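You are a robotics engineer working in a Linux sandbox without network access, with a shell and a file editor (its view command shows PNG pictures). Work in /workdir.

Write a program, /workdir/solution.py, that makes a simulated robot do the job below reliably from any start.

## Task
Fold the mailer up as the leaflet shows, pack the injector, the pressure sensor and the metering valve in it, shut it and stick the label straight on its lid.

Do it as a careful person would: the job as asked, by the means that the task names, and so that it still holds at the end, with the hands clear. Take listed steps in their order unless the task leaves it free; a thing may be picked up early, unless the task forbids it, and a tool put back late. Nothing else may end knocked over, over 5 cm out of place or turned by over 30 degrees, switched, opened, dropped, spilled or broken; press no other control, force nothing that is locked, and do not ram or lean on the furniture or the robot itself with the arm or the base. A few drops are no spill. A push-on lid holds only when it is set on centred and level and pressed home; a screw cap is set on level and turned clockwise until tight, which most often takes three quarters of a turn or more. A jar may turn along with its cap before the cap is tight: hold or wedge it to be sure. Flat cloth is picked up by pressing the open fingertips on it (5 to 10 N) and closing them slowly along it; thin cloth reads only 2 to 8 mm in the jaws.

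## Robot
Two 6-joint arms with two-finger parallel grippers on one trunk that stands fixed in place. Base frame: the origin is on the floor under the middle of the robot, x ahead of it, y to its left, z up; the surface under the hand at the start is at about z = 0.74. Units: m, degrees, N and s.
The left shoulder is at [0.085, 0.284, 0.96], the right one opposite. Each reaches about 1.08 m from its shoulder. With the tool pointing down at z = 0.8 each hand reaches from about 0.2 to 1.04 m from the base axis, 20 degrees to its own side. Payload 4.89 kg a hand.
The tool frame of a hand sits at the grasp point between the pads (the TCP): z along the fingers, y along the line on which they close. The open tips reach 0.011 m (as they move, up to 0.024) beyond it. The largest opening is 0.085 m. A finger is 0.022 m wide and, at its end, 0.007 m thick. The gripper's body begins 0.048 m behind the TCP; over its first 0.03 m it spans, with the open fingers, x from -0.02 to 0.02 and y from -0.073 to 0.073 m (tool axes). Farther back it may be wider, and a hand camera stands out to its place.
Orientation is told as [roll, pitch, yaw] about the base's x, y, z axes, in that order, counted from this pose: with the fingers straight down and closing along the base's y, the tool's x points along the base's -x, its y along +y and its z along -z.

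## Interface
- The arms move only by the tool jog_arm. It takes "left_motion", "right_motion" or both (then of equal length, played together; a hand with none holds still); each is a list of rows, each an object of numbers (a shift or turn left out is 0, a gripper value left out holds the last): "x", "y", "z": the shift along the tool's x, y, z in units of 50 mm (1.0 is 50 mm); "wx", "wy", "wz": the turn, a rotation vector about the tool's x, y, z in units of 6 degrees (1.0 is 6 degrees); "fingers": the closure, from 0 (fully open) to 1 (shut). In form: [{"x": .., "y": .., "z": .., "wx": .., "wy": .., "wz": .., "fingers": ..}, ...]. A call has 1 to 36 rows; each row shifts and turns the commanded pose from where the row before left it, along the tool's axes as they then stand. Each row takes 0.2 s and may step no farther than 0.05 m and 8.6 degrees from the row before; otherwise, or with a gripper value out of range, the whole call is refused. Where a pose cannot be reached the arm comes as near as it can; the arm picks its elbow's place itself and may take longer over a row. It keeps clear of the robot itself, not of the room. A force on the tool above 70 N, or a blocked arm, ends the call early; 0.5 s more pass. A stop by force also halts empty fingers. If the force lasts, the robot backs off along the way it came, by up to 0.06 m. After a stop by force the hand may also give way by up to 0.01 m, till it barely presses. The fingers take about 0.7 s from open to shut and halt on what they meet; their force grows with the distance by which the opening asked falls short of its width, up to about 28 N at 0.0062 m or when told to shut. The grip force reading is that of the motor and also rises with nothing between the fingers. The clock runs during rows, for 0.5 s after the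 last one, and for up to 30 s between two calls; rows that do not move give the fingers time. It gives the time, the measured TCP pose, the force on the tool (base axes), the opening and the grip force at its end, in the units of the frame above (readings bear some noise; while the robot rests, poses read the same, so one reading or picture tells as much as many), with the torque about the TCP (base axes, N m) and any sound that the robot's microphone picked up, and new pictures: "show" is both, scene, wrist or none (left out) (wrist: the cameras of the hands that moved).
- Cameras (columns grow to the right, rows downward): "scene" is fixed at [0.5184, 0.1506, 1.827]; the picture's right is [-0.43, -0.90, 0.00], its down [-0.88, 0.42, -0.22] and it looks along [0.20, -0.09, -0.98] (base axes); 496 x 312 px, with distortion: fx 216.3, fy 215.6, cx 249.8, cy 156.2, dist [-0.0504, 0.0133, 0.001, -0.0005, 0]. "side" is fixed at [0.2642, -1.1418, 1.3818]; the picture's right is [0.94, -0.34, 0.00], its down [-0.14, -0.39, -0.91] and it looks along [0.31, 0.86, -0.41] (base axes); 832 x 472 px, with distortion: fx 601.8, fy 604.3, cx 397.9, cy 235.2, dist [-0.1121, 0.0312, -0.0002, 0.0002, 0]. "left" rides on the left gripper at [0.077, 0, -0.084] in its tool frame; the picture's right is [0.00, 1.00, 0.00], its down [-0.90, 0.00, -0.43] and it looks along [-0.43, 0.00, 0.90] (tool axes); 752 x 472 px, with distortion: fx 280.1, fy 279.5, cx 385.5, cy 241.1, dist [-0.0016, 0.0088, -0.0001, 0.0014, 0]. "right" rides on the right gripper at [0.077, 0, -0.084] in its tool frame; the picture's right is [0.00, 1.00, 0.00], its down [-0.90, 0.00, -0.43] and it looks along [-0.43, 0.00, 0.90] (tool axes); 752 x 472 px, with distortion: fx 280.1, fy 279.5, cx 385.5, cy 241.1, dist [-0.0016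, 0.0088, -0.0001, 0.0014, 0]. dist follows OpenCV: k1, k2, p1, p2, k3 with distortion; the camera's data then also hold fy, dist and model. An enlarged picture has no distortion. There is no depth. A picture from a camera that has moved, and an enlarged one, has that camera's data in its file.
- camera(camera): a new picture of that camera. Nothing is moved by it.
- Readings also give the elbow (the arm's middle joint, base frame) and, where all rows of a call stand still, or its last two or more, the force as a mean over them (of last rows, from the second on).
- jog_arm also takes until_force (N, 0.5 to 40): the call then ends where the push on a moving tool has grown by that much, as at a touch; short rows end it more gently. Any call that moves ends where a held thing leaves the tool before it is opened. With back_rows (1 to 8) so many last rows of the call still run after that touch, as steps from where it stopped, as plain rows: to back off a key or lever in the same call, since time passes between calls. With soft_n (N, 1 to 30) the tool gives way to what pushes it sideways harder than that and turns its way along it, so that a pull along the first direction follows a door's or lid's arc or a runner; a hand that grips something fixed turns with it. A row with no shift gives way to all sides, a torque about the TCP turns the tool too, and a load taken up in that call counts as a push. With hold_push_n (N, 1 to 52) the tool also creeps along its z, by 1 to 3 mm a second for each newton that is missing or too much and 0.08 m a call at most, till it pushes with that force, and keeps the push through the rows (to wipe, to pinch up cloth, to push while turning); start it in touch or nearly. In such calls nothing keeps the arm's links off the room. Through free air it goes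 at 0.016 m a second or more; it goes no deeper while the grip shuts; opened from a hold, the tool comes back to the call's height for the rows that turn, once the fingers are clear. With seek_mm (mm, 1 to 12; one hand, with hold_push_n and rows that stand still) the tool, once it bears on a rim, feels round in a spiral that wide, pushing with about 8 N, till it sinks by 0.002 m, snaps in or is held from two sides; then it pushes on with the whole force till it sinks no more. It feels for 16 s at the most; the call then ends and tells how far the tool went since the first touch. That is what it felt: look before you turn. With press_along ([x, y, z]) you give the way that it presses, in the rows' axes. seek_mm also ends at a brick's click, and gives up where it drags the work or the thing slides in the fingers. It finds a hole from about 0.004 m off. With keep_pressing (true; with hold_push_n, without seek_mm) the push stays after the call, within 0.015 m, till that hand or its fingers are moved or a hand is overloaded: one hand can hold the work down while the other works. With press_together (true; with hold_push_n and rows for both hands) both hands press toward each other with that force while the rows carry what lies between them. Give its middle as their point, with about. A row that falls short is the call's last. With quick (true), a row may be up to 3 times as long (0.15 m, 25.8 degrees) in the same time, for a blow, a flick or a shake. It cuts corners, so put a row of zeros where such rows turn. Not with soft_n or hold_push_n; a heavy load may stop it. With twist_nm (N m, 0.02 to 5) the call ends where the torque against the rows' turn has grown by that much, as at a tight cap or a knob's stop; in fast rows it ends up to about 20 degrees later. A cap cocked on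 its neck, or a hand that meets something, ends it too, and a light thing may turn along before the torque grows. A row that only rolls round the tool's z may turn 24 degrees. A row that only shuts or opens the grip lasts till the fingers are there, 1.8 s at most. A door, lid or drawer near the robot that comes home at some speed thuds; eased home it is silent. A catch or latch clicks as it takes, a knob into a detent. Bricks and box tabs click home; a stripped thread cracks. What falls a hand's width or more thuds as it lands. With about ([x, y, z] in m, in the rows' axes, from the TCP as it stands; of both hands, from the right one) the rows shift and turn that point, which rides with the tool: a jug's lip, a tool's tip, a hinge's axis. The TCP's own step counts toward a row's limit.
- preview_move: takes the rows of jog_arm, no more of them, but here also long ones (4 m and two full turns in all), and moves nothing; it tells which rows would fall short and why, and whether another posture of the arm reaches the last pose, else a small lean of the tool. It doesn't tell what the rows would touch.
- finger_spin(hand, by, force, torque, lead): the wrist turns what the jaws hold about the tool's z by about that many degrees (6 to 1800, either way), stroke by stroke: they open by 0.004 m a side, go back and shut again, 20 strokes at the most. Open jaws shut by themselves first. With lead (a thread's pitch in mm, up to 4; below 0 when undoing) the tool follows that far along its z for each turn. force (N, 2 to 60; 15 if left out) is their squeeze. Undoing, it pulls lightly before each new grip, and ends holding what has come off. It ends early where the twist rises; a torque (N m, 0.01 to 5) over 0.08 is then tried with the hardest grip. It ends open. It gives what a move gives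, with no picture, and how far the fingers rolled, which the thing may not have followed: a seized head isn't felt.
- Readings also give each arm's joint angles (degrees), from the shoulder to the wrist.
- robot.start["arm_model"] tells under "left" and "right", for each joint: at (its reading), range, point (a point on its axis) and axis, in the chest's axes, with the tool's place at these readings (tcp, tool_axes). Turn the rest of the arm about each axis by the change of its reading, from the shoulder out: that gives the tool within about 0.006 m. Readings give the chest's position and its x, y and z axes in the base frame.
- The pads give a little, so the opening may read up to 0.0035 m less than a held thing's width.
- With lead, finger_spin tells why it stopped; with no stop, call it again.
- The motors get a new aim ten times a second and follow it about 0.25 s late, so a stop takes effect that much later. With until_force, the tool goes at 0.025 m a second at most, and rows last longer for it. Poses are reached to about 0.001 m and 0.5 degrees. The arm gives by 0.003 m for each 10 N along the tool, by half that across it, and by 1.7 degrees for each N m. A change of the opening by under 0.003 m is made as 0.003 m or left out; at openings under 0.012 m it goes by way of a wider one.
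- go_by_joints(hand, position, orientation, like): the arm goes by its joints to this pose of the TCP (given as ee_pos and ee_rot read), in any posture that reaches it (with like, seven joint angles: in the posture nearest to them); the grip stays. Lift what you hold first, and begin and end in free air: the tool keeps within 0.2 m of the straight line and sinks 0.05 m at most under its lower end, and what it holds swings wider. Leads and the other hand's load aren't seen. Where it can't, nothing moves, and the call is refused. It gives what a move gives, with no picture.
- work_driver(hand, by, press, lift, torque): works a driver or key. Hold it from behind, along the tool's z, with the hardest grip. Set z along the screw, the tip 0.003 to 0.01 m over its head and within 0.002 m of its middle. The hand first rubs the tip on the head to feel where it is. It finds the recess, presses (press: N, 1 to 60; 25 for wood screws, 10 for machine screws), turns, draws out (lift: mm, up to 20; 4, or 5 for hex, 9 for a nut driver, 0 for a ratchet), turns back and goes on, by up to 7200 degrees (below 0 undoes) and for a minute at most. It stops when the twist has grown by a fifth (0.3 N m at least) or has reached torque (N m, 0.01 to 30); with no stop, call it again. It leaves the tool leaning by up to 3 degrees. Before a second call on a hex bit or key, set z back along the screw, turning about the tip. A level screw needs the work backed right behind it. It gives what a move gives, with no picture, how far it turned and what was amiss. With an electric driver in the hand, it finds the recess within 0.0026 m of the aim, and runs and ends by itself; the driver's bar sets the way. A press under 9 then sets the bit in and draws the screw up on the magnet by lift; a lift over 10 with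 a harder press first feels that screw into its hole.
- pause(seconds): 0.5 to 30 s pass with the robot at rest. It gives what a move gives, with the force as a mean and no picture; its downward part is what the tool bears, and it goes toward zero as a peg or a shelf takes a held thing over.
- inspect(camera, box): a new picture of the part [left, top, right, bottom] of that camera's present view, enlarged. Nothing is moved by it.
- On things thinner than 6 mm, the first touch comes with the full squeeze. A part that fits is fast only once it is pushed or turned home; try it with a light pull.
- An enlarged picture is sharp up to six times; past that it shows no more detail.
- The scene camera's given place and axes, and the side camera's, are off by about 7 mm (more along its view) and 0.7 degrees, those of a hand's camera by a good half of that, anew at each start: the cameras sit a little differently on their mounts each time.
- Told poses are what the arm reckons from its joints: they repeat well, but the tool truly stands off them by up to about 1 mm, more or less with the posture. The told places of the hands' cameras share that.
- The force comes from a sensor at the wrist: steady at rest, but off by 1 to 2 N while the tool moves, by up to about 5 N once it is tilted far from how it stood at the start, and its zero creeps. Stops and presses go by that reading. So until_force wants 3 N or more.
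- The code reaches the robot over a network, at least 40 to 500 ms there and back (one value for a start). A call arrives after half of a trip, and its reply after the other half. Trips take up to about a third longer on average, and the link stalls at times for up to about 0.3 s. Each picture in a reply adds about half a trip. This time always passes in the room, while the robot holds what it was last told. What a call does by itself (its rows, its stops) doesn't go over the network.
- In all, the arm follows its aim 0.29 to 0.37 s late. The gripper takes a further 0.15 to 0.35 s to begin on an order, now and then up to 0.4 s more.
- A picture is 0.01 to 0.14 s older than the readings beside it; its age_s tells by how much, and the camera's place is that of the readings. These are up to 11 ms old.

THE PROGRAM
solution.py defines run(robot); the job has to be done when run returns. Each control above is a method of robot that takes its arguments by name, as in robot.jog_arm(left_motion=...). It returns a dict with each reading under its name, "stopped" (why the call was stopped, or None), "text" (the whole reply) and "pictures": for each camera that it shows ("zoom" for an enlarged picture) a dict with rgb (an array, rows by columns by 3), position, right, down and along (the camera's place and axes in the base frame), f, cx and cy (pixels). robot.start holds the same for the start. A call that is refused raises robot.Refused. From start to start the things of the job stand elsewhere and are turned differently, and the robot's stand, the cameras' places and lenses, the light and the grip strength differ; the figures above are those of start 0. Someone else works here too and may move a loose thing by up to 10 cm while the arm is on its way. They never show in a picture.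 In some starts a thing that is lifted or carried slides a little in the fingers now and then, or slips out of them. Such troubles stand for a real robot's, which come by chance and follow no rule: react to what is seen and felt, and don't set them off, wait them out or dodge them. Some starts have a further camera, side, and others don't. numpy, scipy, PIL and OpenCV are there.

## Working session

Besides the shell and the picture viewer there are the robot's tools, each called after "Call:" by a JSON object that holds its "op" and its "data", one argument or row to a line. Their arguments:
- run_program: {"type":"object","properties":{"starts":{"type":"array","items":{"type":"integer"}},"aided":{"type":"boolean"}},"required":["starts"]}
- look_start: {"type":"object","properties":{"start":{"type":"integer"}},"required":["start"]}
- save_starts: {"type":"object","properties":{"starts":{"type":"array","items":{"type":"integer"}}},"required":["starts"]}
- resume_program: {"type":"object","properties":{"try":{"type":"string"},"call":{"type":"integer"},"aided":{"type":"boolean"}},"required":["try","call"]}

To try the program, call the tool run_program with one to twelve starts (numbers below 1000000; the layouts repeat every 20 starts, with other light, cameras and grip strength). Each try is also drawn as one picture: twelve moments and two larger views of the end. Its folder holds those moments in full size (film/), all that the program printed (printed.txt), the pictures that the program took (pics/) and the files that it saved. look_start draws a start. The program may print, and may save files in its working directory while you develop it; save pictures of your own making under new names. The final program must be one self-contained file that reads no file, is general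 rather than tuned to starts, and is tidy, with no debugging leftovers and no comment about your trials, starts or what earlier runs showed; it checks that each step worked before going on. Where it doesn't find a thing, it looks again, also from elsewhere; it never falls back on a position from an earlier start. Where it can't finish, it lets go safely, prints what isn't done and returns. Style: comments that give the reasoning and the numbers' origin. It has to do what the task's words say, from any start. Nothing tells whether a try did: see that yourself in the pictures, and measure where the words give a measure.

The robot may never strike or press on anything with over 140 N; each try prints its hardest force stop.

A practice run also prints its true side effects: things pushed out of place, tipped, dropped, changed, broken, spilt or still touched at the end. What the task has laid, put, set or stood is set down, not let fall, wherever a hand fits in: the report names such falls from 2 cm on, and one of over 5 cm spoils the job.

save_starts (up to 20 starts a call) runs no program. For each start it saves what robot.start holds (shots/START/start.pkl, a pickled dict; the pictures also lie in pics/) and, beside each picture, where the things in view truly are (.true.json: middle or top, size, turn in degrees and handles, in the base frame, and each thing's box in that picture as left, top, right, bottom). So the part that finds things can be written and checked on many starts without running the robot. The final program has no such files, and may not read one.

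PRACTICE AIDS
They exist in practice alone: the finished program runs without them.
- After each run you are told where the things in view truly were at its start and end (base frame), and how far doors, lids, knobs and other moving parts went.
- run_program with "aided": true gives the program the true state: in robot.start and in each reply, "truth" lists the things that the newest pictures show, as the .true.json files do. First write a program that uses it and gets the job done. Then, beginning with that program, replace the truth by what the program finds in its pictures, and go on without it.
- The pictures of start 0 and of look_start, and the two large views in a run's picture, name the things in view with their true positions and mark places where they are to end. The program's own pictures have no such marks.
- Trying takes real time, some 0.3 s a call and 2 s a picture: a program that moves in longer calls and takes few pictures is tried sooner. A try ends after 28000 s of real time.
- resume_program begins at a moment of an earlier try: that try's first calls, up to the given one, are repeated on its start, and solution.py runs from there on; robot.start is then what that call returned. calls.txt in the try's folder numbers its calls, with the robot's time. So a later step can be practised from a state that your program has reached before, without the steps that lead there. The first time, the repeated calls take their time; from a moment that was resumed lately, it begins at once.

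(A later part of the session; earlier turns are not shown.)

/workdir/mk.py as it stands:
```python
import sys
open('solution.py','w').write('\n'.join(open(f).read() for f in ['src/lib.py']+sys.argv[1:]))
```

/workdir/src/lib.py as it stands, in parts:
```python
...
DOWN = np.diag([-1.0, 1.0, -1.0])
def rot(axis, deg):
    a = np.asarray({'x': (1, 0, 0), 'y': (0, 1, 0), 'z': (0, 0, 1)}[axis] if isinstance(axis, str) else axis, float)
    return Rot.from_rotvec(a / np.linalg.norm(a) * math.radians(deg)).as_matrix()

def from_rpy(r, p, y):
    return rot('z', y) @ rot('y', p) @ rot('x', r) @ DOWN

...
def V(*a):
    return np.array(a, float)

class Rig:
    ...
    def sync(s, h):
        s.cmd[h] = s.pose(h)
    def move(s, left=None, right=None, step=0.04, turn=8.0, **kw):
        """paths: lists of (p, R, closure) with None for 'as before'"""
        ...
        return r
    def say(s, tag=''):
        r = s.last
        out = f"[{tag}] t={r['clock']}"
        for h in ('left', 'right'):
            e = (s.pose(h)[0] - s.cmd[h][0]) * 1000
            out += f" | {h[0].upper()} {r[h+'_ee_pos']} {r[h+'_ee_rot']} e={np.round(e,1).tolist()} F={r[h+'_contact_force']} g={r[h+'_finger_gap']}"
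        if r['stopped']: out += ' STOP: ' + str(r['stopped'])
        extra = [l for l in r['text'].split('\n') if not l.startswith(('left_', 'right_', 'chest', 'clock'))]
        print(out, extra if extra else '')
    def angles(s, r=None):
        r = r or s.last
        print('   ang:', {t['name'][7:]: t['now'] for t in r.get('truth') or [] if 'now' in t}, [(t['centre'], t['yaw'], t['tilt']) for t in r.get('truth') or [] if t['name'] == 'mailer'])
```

Call:
{"op": "run_program", "data": {
  "starts": [0],
  "aided": true
}}

```text
start 0: the program ran to its end; ended at 12 s after 13 calls; force stops 0; side effects: none; picture: runs/004_start0/film.png
truly, at the start (base frame, m): mailer middle [0.696, -0.059, 0.741], turned -68.0 degrees; injector middle [0.6, 0.353, 0.75], turned -89.0 degrees; mailer inside top [0.699, -0.057, 0.743], turned -68.0 degrees; pressure sensor middle [0.658, 0.332, 0.752], turned -83.0 degrees; metering valve middle [0.841, 0.285, 0.751], turned 125.0 degrees; label middle [0.64, -0.403, 0.816], turned -81.0 degrees; mailer front wall middle [0.626, -0.087, 0.741], turned to 0.0 degrees (shut 90.0, open 0.0); mailer right front ear middle [0.673, -0.199, 0.741], turned to -0.0 degrees (shut 90.0, open 0.0); mailer left front ear middle [0.581, 0.025, 0.741], turned to -0.0 degrees (shut 90.0, open 0.0); mailer right outer wall middle [0.745, -0.179, 0.741], turned to -0.0 degrees (shut 90.0, open 0.0); mailer left inner wall middle [0.624, 0.116, 0.741], turned to 0.0 degrees (shut 90.0, open 0.0); mailer right wall top middle [0.756, -0.207, 0.741], turned to 0.0 degrees (shut 90.0, open 0.0); label feeder middle [0.692, -0.395, 0.777], turned -81.0 degrees; mailer right inner wall middle [0.767, -0.234, 0.741],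 turned to 0.0 degrees (shut 90.0, open 0.0); mailer left lid wing middle [0.792, 0.101, 0.741], turned to 0.0 degrees (shut 90.0, open 0.0); mailer left wall top middle [0.635, 0.089, 0.741], turned to -0.0 degrees (shut 90.0, open 0.0)
truly, at the end (base frame, m): mailer middle [0.696, -0.059, 0.741], turned -68.0 degrees; injector middle [0.6, 0.353, 0.75], turned -89.0 degrees; mailer inside top [0.699, -0.057, 0.743], turned -68.0 degrees; pressure sensor middle [0.658, 0.332, 0.752], turned -83.0 degrees; metering valve middle [0.841, 0.285, 0.751], turned 125.0 degrees; label middle [0.64, -0.403, 0.816], turned -81.0 degrees; label feeder middle [0.692, -0.395, 0.777], turned -81.0 degrees; mailer right front ear middle [0.673, -0.199, 0.741], turned to -0.0 degrees (shut 90.0, open 0.0); mailer right inner wall middle [0.767, -0.234, 0.741], turned to 0.0 degrees (shut 90.0, open 0.0); mailer right wall top middle [0.756, -0.207, 0.741], turned to 0.0 degrees (shut 90.0, open 0.0); mailer right outer wall middle [0.745, -0.179, 0.741], turned to -0.0 degrees (shut 90.0, open 0.0); mailer front wall middle [0.626, -0.087, 0.741], turned to 0.0 degrees (shut 90.0, open 0.0)
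truly, parts that move: mailer front wall turns from 90 (shut) to 0 (open) degrees: 0 at the start, 0 to 0 on the way, 0 at the end; mailer right front ear turns from 90 (shut) to 0 (open) degrees: -0 at the start, -0 to -0 on the way, -0 at the end; mailer left front ear turns from 90 (shut) to 0 (open) degrees: -0 at the start, -0 to -0 on the way, -0 at the end; mailer right outer wall turns from 90 (shut) to 0 (open) degrees: -0 at the start, -0 to -0 on the way, -0 at the end; mailer left inner wall turns from 90 (shut) to 0 (open) degrees: 0 at the start, 0 to 0 on the way, 0 at the end; mailer right wall top turns from 90 (shut) to 0 (open) degrees: 0 at the start, 0 to 0 on the way, 0 at the end; mailer right inner wall turns from 90 (shut) to 0 (open) degrees: 0 at the start, 0 to 0 on the way, 0 at the end; mailer left lid wing turns from 90 (shut) to 0 (open) degrees: 0 at the start, 0 to 0 on the way, 0 at the end
[] t=2.7 | L [0.6116, 0.4875, 1.0432] [0.0, -0.1, -0.1] e=[11.6, -12.5, -6.8] F=[0.1, 0.0, -0.5] g=0.0851 | R [0.7606, -0.0498, 0.9821] [0.2, 21.0, 0.1] e=[-39.4, -19.8, 12.1] F=[0.1, 1.1, 0.2] g=0.0851 ['right hand out of reach, approached as far as the arm can: row 7 (row 7: joint 3 at its end (1 is at the shoulder); short by 0.007 m and 1.0 degrees)', "left joints allow a turn about the tool's z of: [150.0, -190.0]", "right joints allow a turn about the tool's z of: [160.0, -190.0]"]
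[16.3, 67.2, 0.0, 5.3, 52.3, 84.1, 15.1]
[] t=4.7 | L [0.6115, 0.4874, 1.0432] [0.0, 0.0, -0.1] e=[11.5, -12.6, -6.8] F=[-0.7, -0.3, -0.4] g=0.0851 | R [0.6606, -0.0507, 0.9753] [0.2, 20.9, 0.1] e=[-39.4, -20.7, 5.3] F=[0.1, 0.9, 0.1] g=0.0851 ["right joints allow a turn about the tool's z of: [150.0, -190.0]"]
[] t=8.3 | L [0.6113, 0.4874, 1.0434] [0.0, -0.1, -0.1] e=[11.3, -12.6, -6.6] F=[-0.9, 0.3, -0.6] g=0.0851 | R [0.6057, -0.4201, 0.9011] [0.2, -4.0, 0.1] e=[-34.3, -20.1, 1.1] F=[-0.4, -0.1, 0.8] g=0.0851 ["right joints allow a turn about the tool's z of: [190.0, -160.0]"]
[] t=10.6 | L [0.6114, 0.4871, 1.0433] [0.0, 0.0, -0.1] e=[11.4, -12.9, -6.7] F=[-0.3, 0.7, 0.1] g=0.0851 | R [0.4641, -0.4397, 0.94] [0.1, -43.8, 0.1] e=[-65.9, -19.7, 110.0] F=[0.4, -2.1, 1.5] g=0.0851 ["right hand out of reach, approached as far as the arm can: row 6 (row 6: the arm would meet the robot's body; short by 0.03 m and 5.0 degrees)", "right joints allow a turn about the tool's z of: [200.0, -140.0]"]
```

```bash
cd /workdir; ls runs/004_start0/pics/*.png
```

```text
runs/004_start0/pics/000_left.png
runs/004_start0/pics/000_right.png
runs/004_start0/pics/000_scene.png
runs/004_start0/pics/000_side.png
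runs/004_start0/pics/002_right.png
runs/004_start0/pics/003_zoom.png
runs/004_start0/pics/005_right.png
runs/004_start0/pics/006_zoom.png
runs/004_start0/pics/009_right.png
runs/004_start0/pics/012_right.png
runs/004_start0/pics/013_zoom.png
runs/004_start0/pics/014_zoom.png
runs/004_start0/pics/015_zoom.png
```

View /workdir/runs/004_start0/pics/003_zoom.png

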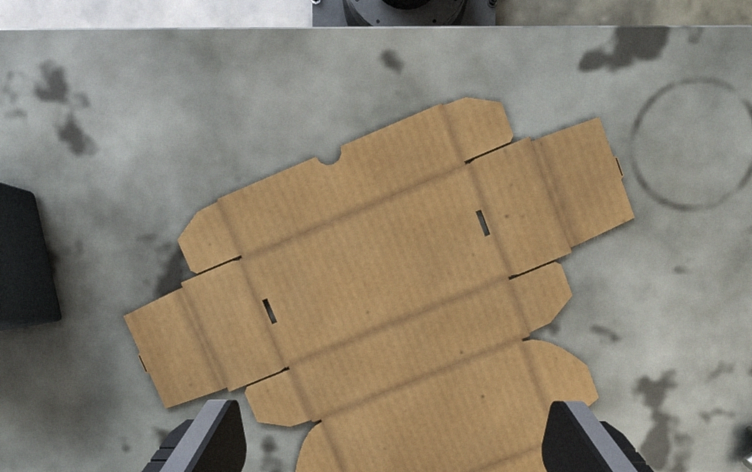

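View /workdir/runs/004_start0/pics/009_right.png

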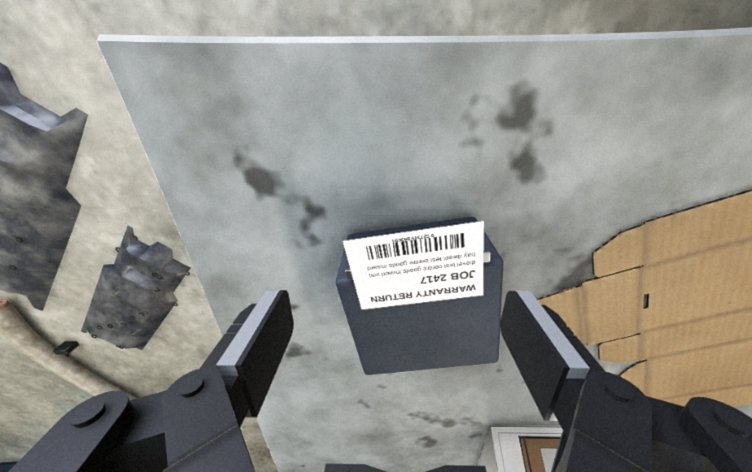

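View /workdir/runs/004_start0/pics/013_zoom.png

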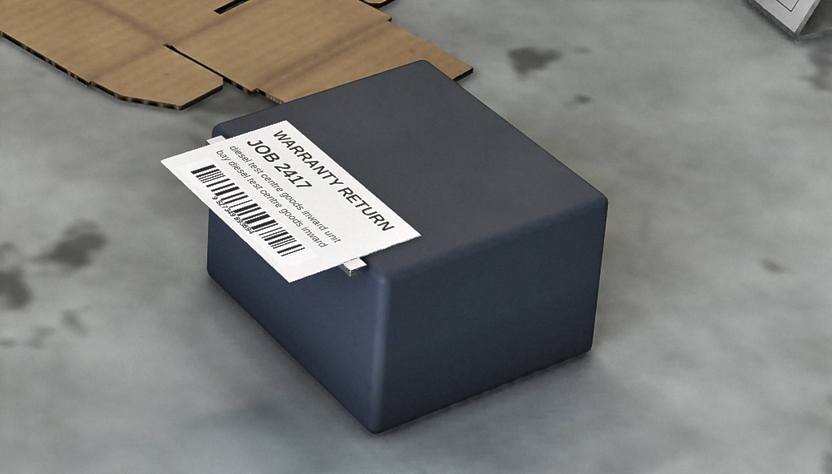

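View /workdir/runs/004_start0/pics/015_zoom.png

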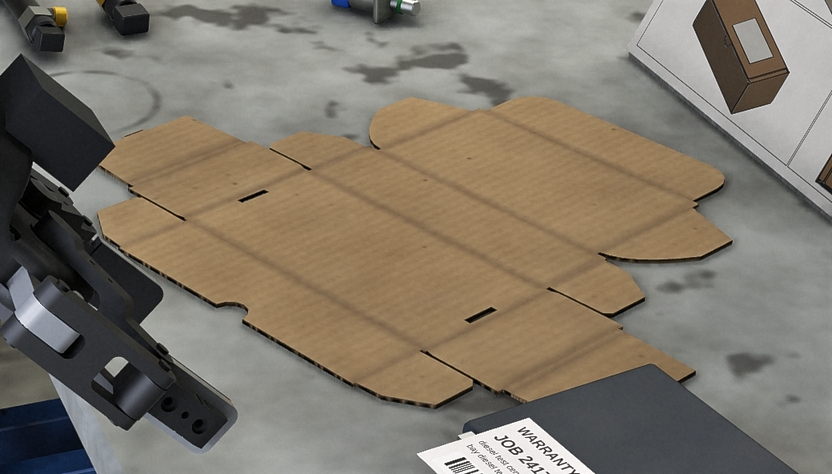

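```bash
cd /workdir; cat > dev.py <<'E'
import json, numpy as np, cv2, math
def load(path):
    d=json.load(open(path.replace('.png','.json')))
    for k in ('position','right','down','along'): d[k]=np.array(d[k],float)
    d['rgb']=cv2.imread(path)[:,:,::-1].copy()
    return d
def project(c,P):
    P=np.asarray(P,float)-c['position']
    z=P@c['along']; x=P@c['right']/z; y=P@c['down']/z
    if c.get('dist') is not None:
        k1,k2,p1,p2,k3=c['dist']; r2=x*x+y*y; k=1+k1*r2+k2*r2*r2+k3*r2**3
        x,y=x*k+2*p1*x*y+p2*(r2+2*x*x), y*k+p1*(r2+2*y*y)+2*p2*x*y
    return np.stack([c['f']*x+c['cx'], c.get('fy',c['f'])*y+c['cy']],-1)
def ortho(c,o,yaw,u0,u1,v0,v1,res,z):
    a=math.radians(yaw); U=np.array([math.cos(a),math.sin(a),0]); Vv=np.array([-math.sin(a),math.cos(a),0])
    u=np.arange(u0,u1,res); v=np.arange(v1,v0,-res)
    P=np.array([o[0],o[1],z])+u[None,:,None]*U+v[:,None,None]*Vv
    m=project(c,P).astype(np.float32)
    return cv2.remap(c['rgb'],m[...,0],m[...,1],cv2.INTER_LINEAR)
E
python3 - <<'E'
from dev import *
a=load('runs/004_start0/pics/003_zoom.png'); b=load('runs/002_start0/pics/009_zoom.png')
ims=[ortho(c,(0.696,-0.059),-67.8,-0.23,0.23,-0.11,0.26,0.00033333,0.743) for c in (a,b)]
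im=ims[0].copy(); im[:500]=ims[1][:500]
im=im[:,:,::-1].copy()
for u in range(-220,230,20):
    x=int(round((u+230)*3)); cv2.line(im,(x,0),(x,im.shape[0]),(255,0,0) if u%100==0 else (200,160,160),1); cv2.putText(im,str(u),(x-12,12),0,0.4,(0,0,255),1)
for v in range(-100,260,20):
    y=int(round((260-v)*3)); cv2.line(im,(0,y),(im.shape[1],y),(255,0,0) if v%100==0 else (200,160,160),1); cv2.putText(im,str(v),(0,y),0,0.4,(0,0,255),1)
cv2.imwrite('v/ortho.png',im)
E
python3 -c "import mujoco" ; pip list 2>/dev/null | head -40
```

```text
(no output)
```

View /workdir/v/ortho.png

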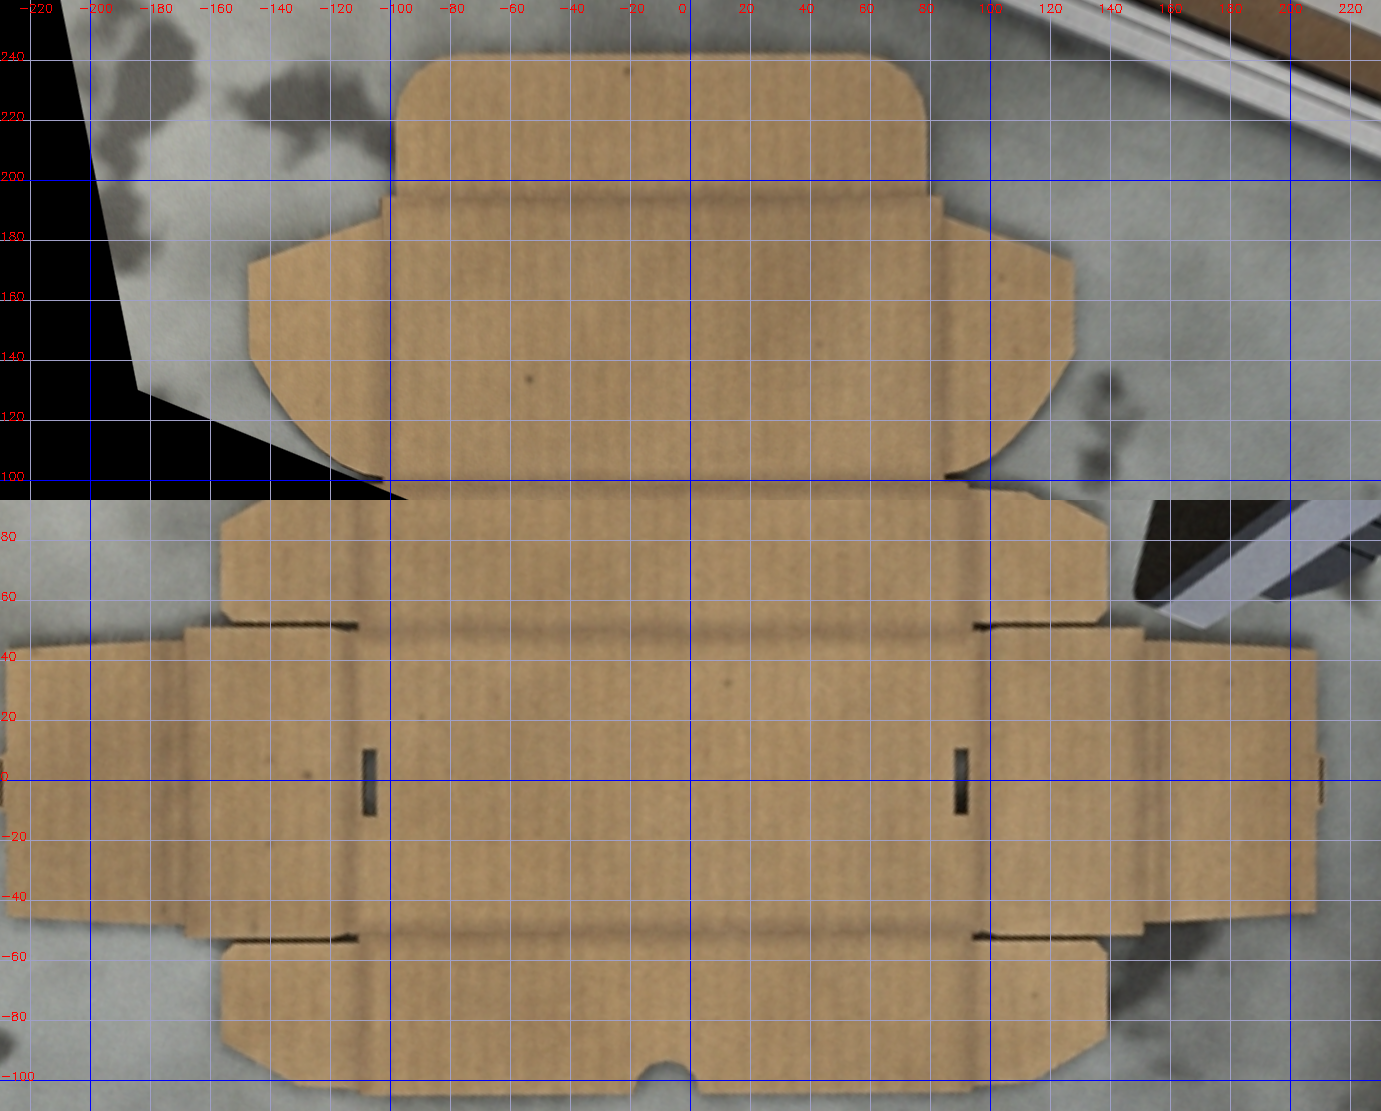

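```bash
cd /workdir; python3 - <<'E'
import importlib
for m in ('mujoco','matplotlib','numba','torch','sklearn','skimage','shapely','trimesh','PIL'):
    try:
        x=importlib.import_module(m); print(m, getattr(x,'__version__',''))
    except Exception as e: print(m,'--',type(e).__name__)
E
which gcc g++ cc
```

```text
mujoco 3.10.0
matplotlib -- ModuleNotFoundError
numba -- ModuleNotFoundError
torch -- ModuleNotFoundError
sklearn -- ModuleNotFoundError
skimage -- ModuleNotFoundError
shapely -- ModuleNotFoundError
trimesh -- ModuleNotFoundError
PIL 12.3.0which: no gcc in (/usr/local/sbin:/usr/local/bin:/usr/sbin:/usr/bin:/sbin:/bin)
which: no g++ in (/usr/local/sbin:/usr/local/bin:/usr/sbin:/usr/bin:/sbin:/bin)
which: no cc in (/usr/local/sbin:/usr/local/bin:/usr/sbin:/usr/bin:/sbin:/bin)
```

```bash
cd /workdir; cat > kin.py <<'E'
import pickle, numpy as np, math
from scipy.spatial.transform import Rotation as Rot
exec(open('/workdir/src/lib.py').read())
M=pickle.load(open('/workdir/shots/0/start.pkl','rb'))['arm_model']
IDX=[0,1,3,4,5,6]
def rm(a,t):
    K=np.array([[0,-a[2],a[1]],[a[2],0,-a[0]],[-a[1],a[0],0]]); return np.eye(3)+math.sin(t)*K+(1-math.cos(t))*K@K
def fk(h,q):
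    m=M[h]; R=np.eye(3); t=np.zeros(3); pts=[];ax=[]
    for i,a in zip(IDX,q):
        w=np.array(m['axis'][i]); w/=np.linalg.norm(w); p=np.array(m['point'][i])
        pts.append(R@p+t+[0,0,0.96]); ax.append(R@w)
        Ri=rm(w,math.radians(a-m['at'][i])); t=R@(p-Ri@p)+t; R=R@Ri
    return R@np.array(m['tcp'])+t+[0,0,0.96], R@np.array(m['tool_axes']).T, np.array(pts), np.array(ax)
def ik(h,p,R,q=None,it=60):
    m=M[h]; q=np.array([m['at'][i] for i in IDX]) if q is None else np.array(q,float)
    lo,hi=np.array([m['range'][i] for i in IDX]).T
    for _ in range(it):
        p0,R0,pts,ax=fk(h,q)
        e=np.r_[p-p0,0.3*Rot.from_matrix(R@R0.T).as_rotvec()]
        if np.linalg.norm(e)<2e-4: break
        J=np.vstack([np.cross(ax,p0-pts).T,0.3*ax.T])
        d=np.degrees(np.linalg.solve(J.T@J+1e-4*np.eye(6),J.T@e)); d*=min(1,12/np.abs(d).max())
        q=np.clip(q+d,lo,hi)
    return q,np.linalg.norm(e)
if __name__=='__main__':
    print(ik('right',V(0.7606,-0.0498,0.9821),from_rpy(0.2,21,0.1)))
    print(fk('right',[13.5,5.1,97.5,102.7,90,13.5])[2])
    for name,R in [('down',DOWN)]+[(f'pitch{p}',from_rpy(0,p,0)) for p in (60,45,30,15,-30,-60,-85)]+[(f'roll{r}',from_rpy(r,0,0)) for r in (30,60,85,-30,-60)]:
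        print(name, np.round(R[:,2],2))
        for y in (-0.25,0,0.2):
            s=''
            for x in np.arange(0.5,0.96,0.05):
                q,e=ik('right',V(x,y,0.77),R); s+=f'{q[2]:5.0f}' if e<1e-3 else '    -'
            print('   y',y,s)
E
python3 kin.py
```

```text
(array([16.275928  , 66.8297767 ,  6.05692511, 52.71973951, 84.07550321,
       15.16892197]), np.float64(0.00010912958293031717))
[[ 0.06       -0.42        0.96      ]
 [ 0.02777658 -0.28580562  0.96      ]
 [ 0.09509728 -0.40439387  1.3833    ]
 [ 0.46711075 -0.31502197  1.29773355]
 [ 0.4373892  -0.19152716  1.29773348]
 [ 0.53479493 -0.16811969  1.19793832]]
down [ 0.  0. -1.]
   y -0.25   129  121  113  104   95   86   75   62   47   25
   y 0   105   98   91   83   73   63   49   32    -    -
   y 0.2    75   67   58   48   33    -    -    -    -    -
pitch60 [-0.87  0.   -0.5 ]
   y -0.25    84   73   60   44   19    -    -    -    -    -
   y 0    60   46   26    -    -    -    -    -    -    -
   y 0.2     -    -    -    -    -    -    -    -    -    -
pitch45 [-0.71  0.   -0.71]
   y -0.25    95   85   75   62   47   25    -    -    -    -
   y 0    73   62   49   31    -    -    -    -    -    -
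   y 0.2    33    -    -    -    -    -    -    -    -    -
pitch30 [-0.5   0.   -0.87]
   y -0.25   107   98   88   78   66   52   33    -    -    -
   y 0    85   76   66   53   37    -    -    -    -    -
   y 0.2    51   38   17    -    -    -    -    -    -    -
pitch15 [-0.26  0.   -0.97]
   y -0.25   118  110  101   92   82   71   58   41    8    -
   y 0    96   88   79   70   58   44   22    -    -    -
   y 0.2    64   55   43   27    -    -    -    -    -    -
pitch-30 [ 0.5   0.   -0.87]
   y -0.25   145  137  130  122  114  106   97   87   77   65
   y 0   118  113  107  100   92   84   75   65   52   35
   y 0.2    88   82   76   69   60   50   37   12    -    -
pitch-60 [ 0.87  0.   -0.5 ]
   y -0.25   144  138  132  125  118  110  102   93   84   73
   y 0   118  113  108  102   95   88   80   70   60   46
   y 0.2    88   83   77   71   63   55   43   27    -    -
pitch-85 [ 1.    0.   -0.09]
   y -0.25     -    -    -  114  107  100   92   83   73   62
   y 0   103   99   94   89   82   75   67   56   44   25
   y 0.2    69   64   59   52   43   30    -    -    -    -
roll30 [ 0.    0.5  -0.87]
   y -0.25   133  125  117  109   99   90   79   67   53   34
   y 0   119  112  104   96   87   77   65   52   34    -
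   y 0.2    94   87   80   71   61   49   32    -    -    -
roll60 [ 0.    0.87 -0.5 ]
   y -0.25   131  123  115  107   98   88   78   66   51   31
   y 0   124  117  109  101   92   82   71   59   43   15
   y 0.2    99   93   86   78   68   57   44   22    -    -
roll85 [ 0.    1.   -0.09]
   y -0.25   120  111  103   94   84   73   61   46   22    -
   y 0   112  105   98   91   82   72   61   47   27    -
   y 0.2    84   76   68   58   45   27    -    -    -    -
roll-30 [ 0.   -0.5  -0.87]
   y -0.25   119  112  104   96   87   77   66   53   35    -
   y 0    87   80   72   63   52   38   13    -    -    -
   y 0.2    42   30    4    -    -    -    -    -    -    -
roll-60 [ 0.   -0.87 -0.5 ]
   y -0.25   107  100   93   85   75   65   53   36    -    -
   y 0    64   56   46   33    -    -    -    -    -    -
   y 0.2     -    -    -    -    -    -    -    -    -    -
```

```bash
cd /workdir
cat > src/e2.py <<'E'
def run(robot):
    g = Rig(robot)
    m = g.truth['mailer']; o = V(m['centre'][0], m['centre'][1], 0.74); B = rot('z', m['yaw'])
    P = lambda u, v, z: o + B @ V(u, v, z) / 1000
    Bz = rot('z', m['yaw'] + 90)
    TIP = 0.024
    RL = Bz @ from_rpy(0, 0, 0); RR = Bz @ from_rpy(4, 0, 0)
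    tcp = lambda p, R: p - R[:, 2] * TIP
    g.move(left=[(tcp(P(-40, 0, 100), RL), RL, 1), (tcp(P(-40, 0, 8), RL), RL)], right=[(tcp(P(226, 25, 100), RR), RR, 1), (tcp(P(226, 25, 6), RR), RR)]); g.say('above')
    g.move(left=[(tcp(P(-40, 0, -6), RL), RL)], step=0.0006, until_force=4); g.say('touch L')
    g.move(left=[(), (), (), (), (), ()], hold_push_n=15, keep_pressing=True); g.say('press L')
    g.move(right=[(tcp(P(226, 25, -8), RR), RR)], step=0.0006, until_force=4); g.say('touch R')
    p = g.cmd['right'][0]
    g.move(right=[(p + V(0, 0, 0.001), RR), (), ()]); g.say('up')
    p = g.cmd['right'][0]
    g.move(right=[(p + B @ V(-0.012, 0, 0), RR)], step=0.0005, until_force=4); g.say('edge')
    robot.camera(camera='right')
    for i in range(4):
        p = g.cmd['right'][0]
        g.move(right=[(p + V(0, 0, 0.008), RR)], step=0.001, hold_push_n=4, press_along=(RR.T @ B @ V(-1, 0, 0)).tolist(), show='wrist'); g.say('lift'); g.angles(); g.sync('right')
E
python3 mk.py src/e2.py
```

```text
(no output)
```

Call:
{"op": "run_program", "data": {
  "starts": [3],
  "aided": true
}}

```text
start 3: the program ran to its end; ended at 27 s after 11 calls; force stops 0; side effects: wp box is still touched; picture: runs/005_start3/film.png
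truly, at the start (base frame, m): mailer middle [0.639, -0.01, 0.741], turned -90.0 degrees; injector middle [0.6, 0.29, 0.75], turned -108.0 degrees; mailer inside top [0.643, -0.01, 0.743], turned -90.0 degrees; pressure sensor middle [0.748, 0.36, 0.752], turned -87.0 degrees; metering valve middle [0.754, 0.174, 0.751], turned 171.0 degrees; label middle [0.682, -0.4, 0.816], turned -100.0 degrees; mailer right wall top middle [0.639, -0.17, 0.741], turned to 0.0 degrees (shut 90.0, open 0.0); mailer right front ear middle [0.565, -0.132, 0.741], turned to -0.0 degrees (shut 90.0, open 0.0); mailer right inner wall middle [0.64, -0.199, 0.741], turned to 0.0 degrees (shut 90.0, open 0.0); mailer right outer wall middle [0.639, -0.14, 0.741], turned to -0.0 degrees (shut 90.0, open 0.0); mailer right back ear middle [0.713, -0.131, 0.741], turned to 0.0 degrees (shut 90.0, open 0.0); mailer front wall middle [0.563, -0.011, 0.741], turned to 0.0 degrees (shut 90.0, open 0.0); mailer left inner wall middle [0.638, 0.178, 0.741], turned to 0.0 degrees (shut 90.0, open 0.0); mailer left wall top middle [0.638, 0.149, 0.741], turned to -0.0 degrees (shut 90.0, open 0.0); mailer right lid wing middle [0.789, -0.121, 0.741], turned to 0.0 degrees (shut 90.0, open 0.0); mailer back wall middle [0.714, -0.01, 0.741], turned to -0.0 degrees (shut 90.0, open 0.0)
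truly, at the end (base frame, m): mailer middle [0.639, -0.011, 0.741], turned -90.0 degrees; injector middle [0.6, 0.29, 0.75], turned -108.0 degrees; mailer inside top [0.643, -0.011, 0.743], turned -90.0 degrees; pressure sensor middle [0.748, 0.36, 0.752], turned -87.0 degrees; metering valve middle [0.754, 0.174, 0.751], turned 171.0 degrees; label middle [0.682, -0.4, 0.816], turned -100.0 degrees; mailer right inner wall middle [0.64, -0.199, 0.742], turned to -0.0 degrees (shut 90.0, open 0.0); mailer right wall top middle [0.64, -0.17, 0.742], turned to -0.0 degrees (shut 90.0, open 0.0); mailer right outer wall middle [0.639, -0.141, 0.742], turned to 0.0 degrees (shut 90.0, open 0.0); mailer front wall middle [0.563, -0.011, 0.741], turned to 0.0 degrees (shut 90.0, open 0.0); mailer back wall middle [0.714, -0.01, 0.741], turned to 0.0 degrees (shut 90.0, open 0.0); mailer left outer wall middle [0.638, 0.119, 0.741], turned to 0.0 degrees (shut 90.0, open 0.0); mailer right back ear middle [0.713, -0.131, 0.742], turned to 0.0 degrees (shut 90.0, open 0.0); mailer left back ear middle [0.712, 0.111, 0.741], turned to 0.0 degrees (shut 90.0, open 0.0); mailer left front ear middle [0.564, 0.11, 0.742], turned to 0.0 degrees (shut 90.0, open 0.0); mailer left wall top middle [0.638, 0.149, 0.741], turned to -0.0 degrees (shut 90.0, open 0.0)
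truly, parts that move: mailer right wall top turns from 90 (shut) to 0 (open) degrees: 0 at the start, 0 to 0 on the way, -0 at the end; mailer right front ear turns from 90 (shut) to 0 (open) degrees: -0 at the start, -0 to -0 on the way, -0 at the end; mailer right inner wall turns from 90 (shut) to 0 (open) degrees: 0 at the start, 0 to 0 on the way, -0 at the end; mailer right outer wall turns from 90 (shut) to 0 (open) degrees: -0 at the start, -0 to -0 on the way, 0 at the end; mailer right back ear turns from 90 (shut) to 0 (open) degrees: 0 at the start, 0 to 0 on the way, 0 at the end; mailer front wall turns from 90 (shut) to 0 (open) degrees: 0 at the start, 0 to 0 on the way, 0 at the end; mailer left inner wall turns from 90 (shut) to 0 (open) degrees: 0 at the start, 0 to 0 on the way, 0 at the end; mailer left wall top turns from 90 (shut) to 0 (open) degrees: -0 at the start, -0 to -0 on the way, -0 at the end
ool changed by as much as was asked; the commanded pose now lies on the row's line, as far along as the tool got ["right joints allow a turn about the tool's z of: [170.0, -170.0]", "stopped in row 16 (right hand): the force on the tool changed by as much as was asked; the commanded pose now lies on the row's line, as far along as the tool got"]
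[lift] t=19.7 | L [0.6386, 0.0299, 0.7663] [0.2, 0.0, 0.1] e=[0.1, -0.1, -0.3] F=[-3.6, 2.2, 15.5] g=0.0 | R [0.6632, -0.2231, 0.7733] [4.2, 0.2, 0.1] e=[-0.2, 7.4, -0.8] F=[0.4, 0.1, 0.3] g=0.0 ["right joints allow a turn about the tool's z of: [170.0, -180.0]"]
   ang: {'right inner wall': -0.0, 'right wall top': -0.0, 'front wall': 0.0, 'back wall': 0.0, 'right outer wall': 0.0, 'left outer wall': 0.0, 'right back ear': 0.0, 'left back ear': 0.0, 'left front ear': 0.0, 'left wall top': -0.0} [([0.639, -0.011, 0.741], -90.0, 0)]
[lift] t=22.1 | L [0.6386, 0.0299, 0.7663] [0.2, 0.0, 0.1] e=[0.1, -0.1, -0.3] F=[-3.6, 2.4, 15.4] g=0.0 | R [0.6631, -0.2135, 0.7809] [4.2, 0.2, 0.1] e=[-0.1, 9.6, -0.4] F=[0.8, 0.2, 0.1] g=0.0 ["right joints allow a turn about the tool's z of: [170.0, -180.0]"]
   ang: {'right inner wall': -0.0, 'right wall top': -0.0, 'right outer wall': 0.0, 'front wall': 0.0, 'back wall': 0.0, 'left outer wall': 0.0, 'right back ear': 0.0, 'left back ear': 0.0, 'left front ear': 0.0, 'left wall top': -0.0} [([0.639, -0.011, 0.741], -90.0, 0)]
[lift] t=24.6 | L [0.6386, 0.0299, 0.7663] [0.2, 0.0, 0.1] e=[0.1, -0.1, -0.3] F=[-3.4, 2.0, 15.6] g=0.0 | R [0.6638, -0.2046, 0.7897] [3.9, -0.3, -0.4] e=[0.7, 8.9, 0.8] F=[0.8, -0.1, -0.3] g=0.0 ["right joints allow a turn about the tool's z of: [160.0, -180.0]"]
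   ang: {'right inner wall': -0.0, 'right wall top': -0.0, 'right outer wall': 0.0, 'front wall': 0.0, 'back wall': 0.0, 'left outer wall': 0.0, 'right back ear': 0.0, 'left back ear': 0.0, 'left front ear': 0.0, 'left wall top': -0.0} [([0.639, -0.011, 0.741], -90.0, 0)]
[lift] t=27.0 | L [0.6387, 0.0299, 0.7663] [0.2, 0.0, 0.1] e=[0.2, -0.1, -0.3] F=[-3.7, 1.9, 15.5] g=0.0 | R [0.6631, -0.1952, 0.7975] [3.9, -0.3, 0.0] e=[-0.7, 9.4, -0.2] F=[0.6, -0.5, 0.1] g=0.0 ["right joints allow a turn about the tool's z of: [160.0, -180.0]"]
   ang: {'right inner wall': -0.0, 'right wall top': -0.0, 'right outer wall': 0.0, 'front wall': 0.0, 'back wall': 0.0, 'left outer wall': 0.0, 'right back ear': 0.0, 'left back ear': 0.0, 'left front ear': 0.0, 'left wall top': -0.0} [([0.639, -0.011, 0.741], -90.0, 0)]
```

```bash
cd /workdir; ls runs/005_start3/pics/*.png
```

```text
runs/005_start3/pics/000_left.png
runs/005_start3/pics/000_right.png
runs/005_start3/pics/000_scene.png
runs/005_start3/pics/000_side.png
runs/005_start3/pics/010_right.png
runs/005_start3/pics/011_right.png
runs/005_start3/pics/012_right.png
runs/005_start3/pics/014_right.png
runs/005_start3/pics/015_right.png
```

```bash
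cd /workdir; cut -c1-260 runs/005_start3/printed.txt | head -8
```

```text
[above] t=3.4 | L [0.6387, 0.0298, 0.7722] [0.2, 0.1, 0.1] e=[-0.3, -0.2, 0.2] F=[0.2, 0.1, 0.1] g=0.0 | R [0.6629, -0.2376, 0.77] [3.9, -0.1, 0.1] e=[-1.1, 0.1, 0.1] F=[0.9, 0.0, 0.6] g=0.0 ["left joints allow a turn about the tool's z of: [190.0, -150.0]", "
[touch L] t=6.8 | L [0.6385, 0.03, 0.7666] [0.2, 0.1, 0.1] e=[0.0, 0.0, 0.0] F=[0.3, -0.5, 0.4] g=0.0 | R [0.6633, -0.2376, 0.7693] [3.8, -0.1, 0.1] e=[-0.7, 0.1, -0.6] F=[0.6, -0.2, 0.6] g=0.0 STOP: stopped in row 14 (left hand): the force on the tool changed
[press L] t=8.8 | L [0.6385, 0.03, 0.7663] [0.2, 0.1, 0.1] e=[0.0, 0.0, -0.3] F=[-4.1, 2.4, 15.6] g=0.0 | R [0.663, -0.2376, 0.7696] [3.8, -0.2, 0.1] e=[-1.0, 0.1, -0.3] F=[0.6, -0.1, 0.3] g=0.0 ["left joints allow a turn about the tool's z of: [190.0, -150.0]
[touch R] t=11.8 | L [0.6385, 0.03, 0.7663] [0.2, 0.1, 0.1] e=[0.0, 0.0, -0.3] F=[-4.2, 2.2, 15.6] g=0.0 | R [0.6628, -0.2373, 0.7641] [3.8, -0.2, 0.1] e=[0.0, 0.0, 0.0] F=[0.6, -0.3, 0.0] g=0.0 STOP: stopped in row 12 (right hand): the force on the tool chang
[up] t=13.2 | L [0.6385, 0.03, 0.7663] [0.2, 0.1, 0.1] e=[0.0, 0.0, -0.3] F=[-3.8, 2.0, 15.8] g=0.0 | R [0.6628, -0.2373, 0.7642] [3.8, -0.2, 0.1] e=[0.0, 0.0, -0.9] F=[0.5, -0.3, 0.1] g=0.0 ["right joints allow a turn about the tool's z of: [170.0, -170.0]"]
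[edge] t=17.1 | L [0.6386, 0.0299, 0.7663] [0.2, 0.0, 0.1] e=[0.1, -0.1, -0.3] F=[-3.8, 2.2, 15.8] g=0.0 | R [0.6634, -0.2305, 0.7661] [3.9, -0.2, 0.1] e=[0.0, 0.0, 0.0] F=[2.0, -0.2, 1.2] g=0.0 STOP: stopped in row 16 (right hand): the force on the tool chang
[lift] t=19.7 | L [0.6386, 0.0299, 0.7663] [0.2, 0.0, 0.1] e=[0.1, -0.1, -0.3] F=[-3.6, 2.2, 15.5] g=0.0 | R [0.6632, -0.2231, 0.7733] [4.2, 0.2, 0.1] e=[-0.2, 7.4, -0.8] F=[0.4, 0.1, 0.3] g=0.0 ["right joints allow a turn about the tool's z of: [170.0, -180.0
   ang: {'right inner wall': -0.0, 'right wall top': -0.0, 'front wall': 0.0, 'back wall': 0.0, 'right outer wall': 0.0, 'left outer wall': 0.0, 'right back ear': 0.0, 'left back ear': 0.0, 'left front ear': 0.0, 'left wall top': -0.0} [([0.639, -0.011, 0.741]
```

View /workdir/runs/005_start3/pics/010_right.png

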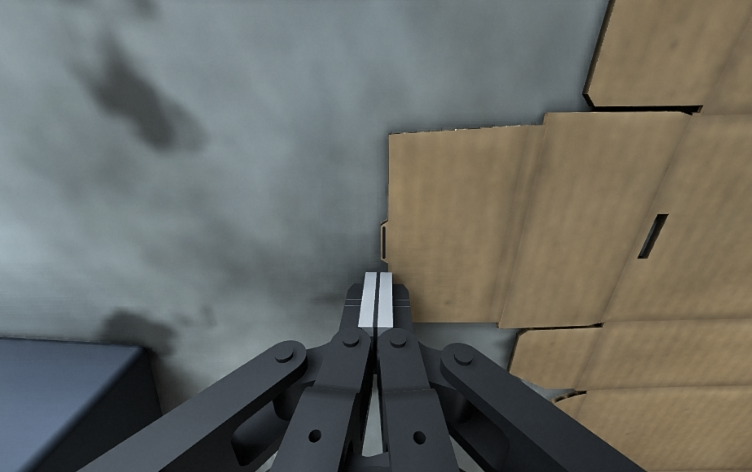

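```bash
cd /workdir; python3 - <<'E'
s=open('src/lib.py').read()
s=s.replace("""if r['stopped']: out += ' STOP: ' + str(r['stopped'])""","""if r['stopped']: out += ' STOP: ' + str(r['stopped'])[:70]""")
s=s.replace("""if not l.startswith(('left_', 'right_', 'chest', 'clock'))]""","""if not l.startswith(('left_', 'right_', 'chest', 'clock', 'left joints', 'right joints', 'stopped'))]""")
s=s.replace("def say(s, tag=''):","def say(s, tag='', hands=('left', 'right')):").replace("""        for h in ('left', 'right'):
            e =""","""        for h in ([hands] if isinstance(hands, str) else hands):
            e =""")
s=s.replace("""{t['name'][7:]: t['now'] for t in r.get('truth') or [] if 'now' in t}""","""{t['name'][7:]: t['now'] for t in r.get('truth') or [] if abs(t.get('now', 0)) > 0.9}""")
open('src/lib.py','w').write(s)
E
cat > src/e2.py <<'E'
def run(robot):
    g = Rig(robot)
    o = V(0.639, -0.0105, 0.74); B = rot('z', -90)
    P = lambda u, v, z: o + B @ V(u, v, z) / 1000
    TIP = 0.024
    RR = from_rpy(4, 0, 0)
    tcp = lambda p, R: p - R[:, 2] * TIP
    robot.camera(camera='side')
    for it in range(2):
        g.move(right=[(tcp(P(222, 25, 40), RR), RR), (tcp(P(224, 25, 4), RR), RR)])
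        g.move(right=[(tcp(P(224, 25, -8), RR), RR)], step=0.0006, until_force=4); g.say('touch R', 'right')
        p = g.cmd['right'][0]
        g.move(right=[(p + B @ V(-0.012, 0, 0), RR)], step=0.0005, until_force=4); g.say('edge', 'right')
        g.move(right=[(), (), (), ()], hold_push_n=4+3*it, press_along=(RR.T @ B @ V(-1, 0, 0)).tolist()); g.say('push', 'right'); g.sync('right')
        for i in range(3):
            p = g.cmd['right'][0]
            g.move(right=[(p + V(0, 0, 0.008), RR)], step=0.001, hold_push_n=4+3*it, press_along=(RR.T @ B @ V(-1, 0, 0)).tolist()); g.say('lift', 'right'); g.angles(); g.sync('right')
        robot.inspect(camera='side', box=[200,100,700,400])
E
python3 mk.py src/e2.py; cat runs/005_start3/calls.txt
```

```text
1 3.4 s jog_arm
2 6.8 s jog_arm
3 8.8 s jog_arm
4 11.8 s jog_arm
5 13.2 s jog_arm
6 17.1 s jog_arm
7 17.2 s camera
8 19.7 s jog_arm
9 22.1 s jog_arm
10 24.6 s jog_arm
11 27.0 s jog_arm
```

Call:
{"op": "resume_program", "data": {
  "try": "005_start3",
  "call": 3,
  "aided": true
}}

```text
start 3: the program ran to its end; ended at 40 s after 17 calls; force stops 0; side effects: wp box is still touched; picture: runs/006_start3/film.png
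truly, at the start (base frame, m): mailer middle [0.639, -0.01, 0.741], turned -90.0 degrees; injector middle [0.6, 0.29, 0.75], turned -108.0 degrees; mailer inside top [0.643, -0.01, 0.743], turned -90.0 degrees; pressure sensor middle [0.748, 0.36, 0.752], turned -87.0 degrees; metering valve middle [0.754, 0.174, 0.751], turned 171.0 degrees; label middle [0.682, -0.4, 0.816], turned -100.0 degrees; mailer right wall top middle [0.639, -0.17, 0.741], turned to 0.0 degrees (shut 90.0, open 0.0); mailer right front ear middle [0.565, -0.132, 0.741], turned to -0.0 degrees (shut 90.0, open 0.0); mailer right inner wall middle [0.64, -0.199, 0.741], turned to 0.0 degrees (shut 90.0, open 0.0); mailer right outer wall middle [0.639, -0.14, 0.741], turned to -0.0 degrees (shut 90.0, open 0.0); mailer right back ear middle [0.713, -0.131, 0.741], turned to 0.0 degrees (shut 90.0, open 0.0); mailer front wall middle [0.563, -0.011, 0.741], turned to 0.0 degrees (shut 90.0, open 0.0); mailer left inner wall middle [0.638, 0.178, 0.741], turned to 0.0 degrees (shut 90.0, open 0.0); mailer left wall top middle [0.638, 0.149, 0.741], turned to -0.0 degrees (shut 90.0, open 0.0); mailer right lid wing middle [0.789, -0.121, 0.741], turned to 0.0 degrees (shut 90.0, open 0.0); mailer back wall middle [0.714, -0.01, 0.741], turned to -0.0 degrees (shut 90.0, open 0.0)
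truly, at the end (base frame, m): mailer middle [0.639, -0.011, 0.741], turned -90.0 degrees; injector middle [0.6, 0.29, 0.75], turned -108.0 degrees; mailer inside top [0.643, -0.011, 0.743], turned -90.0 degrees; pressure sensor middle [0.748, 0.36, 0.752], turned -87.0 degrees; metering valve middle [0.754, 0.174, 0.751], turned 171.0 degrees; label middle [0.682, -0.4, 0.816], turned -100.0 degrees; mailer right inner wall middle [0.64, -0.199, 0.742], turned to -0.0 degrees (shut 90.0, open 0.0); mailer right wall top middle [0.64, -0.17, 0.742], turned to -0.0 degrees (shut 90.0, open 0.0); mailer right outer wall middle [0.639, -0.141, 0.742], turned to 0.0 degrees (shut 90.0, open 0.0); mailer front wall middle [0.564, -0.011, 0.741], turned to 0.0 degrees (shut 90.0, open 0.0); mailer back wall middle [0.715, -0.01, 0.741], turned to 0.0 degrees (shut 90.0, open 0.0); mailer right back ear middle [0.713, -0.131, 0.742], turned to 0.0 degrees (shut 90.0, open 0.0); mailer left outer wall middle [0.638, 0.119, 0.741], turned to 0.0 degrees (shut 90.0, open 0.0); mailer left back ear middle [0.712, 0.111, 0.741], turned to 0.0 degrees (shut 90.0, open 0.0); mailer left front ear middle [0.564, 0.11, 0.741], turned to 0.0 degrees (shut 90.0, open 0.0); mailer left wall top middle [0.638, 0.149, 0.741], turned to -0.0 degrees (shut 90.0, open 0.0)
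truly, parts that move: mailer right wall top turns from 90 (shut) to 0 (open) degrees: 0 at the start, 0 to 0 on the way, -0 at the end; mailer right front ear turns from 90 (shut) to 0 (open) degrees: -0 at the start, -0 to -0 on the way, -0 at the end; mailer right inner wall turns from 90 (shut) to 0 (open) degrees: 0 at the start, 0 to 0 on the way, -0 at the end; mailer right outer wall turns from 90 (shut) to 0 (open) degrees: -0 at the start, -0 to -0 on the way, 0 at the end; mailer right back ear turns from 90 (shut) to 0 (open) degrees: 0 at the start, 0 to 0 on the way, 0 at the end; mailer front wall turns from 90 (shut) to 0 (open) degrees: 0 at the start, 0 to 0 on the way, 0 at the end; mailer left inner wall turns from 90 (shut) to 0 (open) degrees: 0 at the start, 0 to 0 on the way, 0 at the end; mailer left wall top turns from 90 (shut) to 0 (open) degrees: -0 at the start, -0 to -0 on the way, -0 at the end
[touch R] t=13.2 | R [0.6638, -0.2357, 0.7638] [4.1, 0.1, 0.0] e=[0.0, 0.0, 0.0] F=[0.5, 0.3, 0.1] g=0.0 STOP: stopped in row 12 (right hand): the force on the tool changed by as mu 
[edge] t=16.2 | R [0.6642, -0.231, 0.7657] [4.1, 0.0, 0.0] e=[0.0, 0.0, 0.0] F=[0.9, -1.0, 2.6] g=0.0 STOP: stopped in row 12 (right hand): the force on the tool changed by as mu 
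[push] t=17.8 | R [0.6639, -0.2304, 0.7658] [4.1, 0.0, 0.0] e=[-0.3, 0.6, 0.1] F=[0.7, -1.2, 3.7] g=0.0 
[lift] t=20.2 | R [0.6639, -0.2233, 0.7721] [4.1, 0.1, 0.0] e=[0.0, 7.1, -1.7] F=[0.1, -0.3, -0.1] g=0.0 
   ang: {} [([0.639, -0.011, 0.741], -90.0, 0)]
[lift] t=22.6 | R [0.6637, -0.2137, 0.7798] [4.1, 0.1, 0.0] e=[-0.2, 9.6, -0.3] F=[0.3, -0.2, 0.2] g=0.0 
   ang: {} [([0.639, -0.011, 0.741], -90.0, 0)]
[lift] t=24.9 | R [0.6644, -0.205, 0.7882] [3.9, -0.4, 0.0] e=[0.7, 8.7, 0.4] F=[1.1, 0.1, -0.3] g=0.0 
   ang: {} [([0.639, -0.011, 0.741], -90.0, 0)]
[touch R] t=29.0 | R [0.6631, -0.2361, 0.7642] [3.7, 0.3, 0.0] e=[0.0, 0.0, 0.0] F=[0.9, 0.2, 0.3] g=0.0 STOP: stopped in row 9 (right hand): the force on the tool changed by as muc 
[edge] t=30.9 | R [0.6638, -0.2339, 0.7643] [3.7, 0.3, 0.0] e=[0.0, 0.0, 0.0] F=[1.3, -0.4, 0.1] g=0.0 STOP: stopped in row 7 (right hand): the force on the tool changed by as muc 
[push] t=32.5 | R [0.664, -0.2304, 0.7659] [3.6, 0.2, 0.0] e=[0.2, 3.5, 1.6] F=[1.7, -2.4, 4.3] g=0.0 
[lift] t=34.9 | R [0.6632, -0.2183, 0.7721] [4.1, -0.1, 0.0] e=[-0.8, 12.1, -1.8] F=[0.8, -0.6, -0.4] g=0.0 
   ang: {} [([0.639, -0.011, 0.741], -90.0, 0)]
[lift] t=37.2 | R [0.6636, -0.2043, 0.7798] [4.1, -0.1, 0.0] e=[0.4, 14.0, -0.3] F=[0.4, -0.7, 0.5] g=0.0 
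   ang: {} [([0.639, -0.011, 0.741], -90.0, 0)]
[lift] t=39.6 | R [0.6632, -0.1895, 0.7881] [4.3, 0.3, 0.0] e=[-0.4, 14.8, 0.3] F=[0.6, -0.3, -0.2] g=0.0 
   ang: {} [([0.639, -0.011, 0.741], -90.0, 0)]
```

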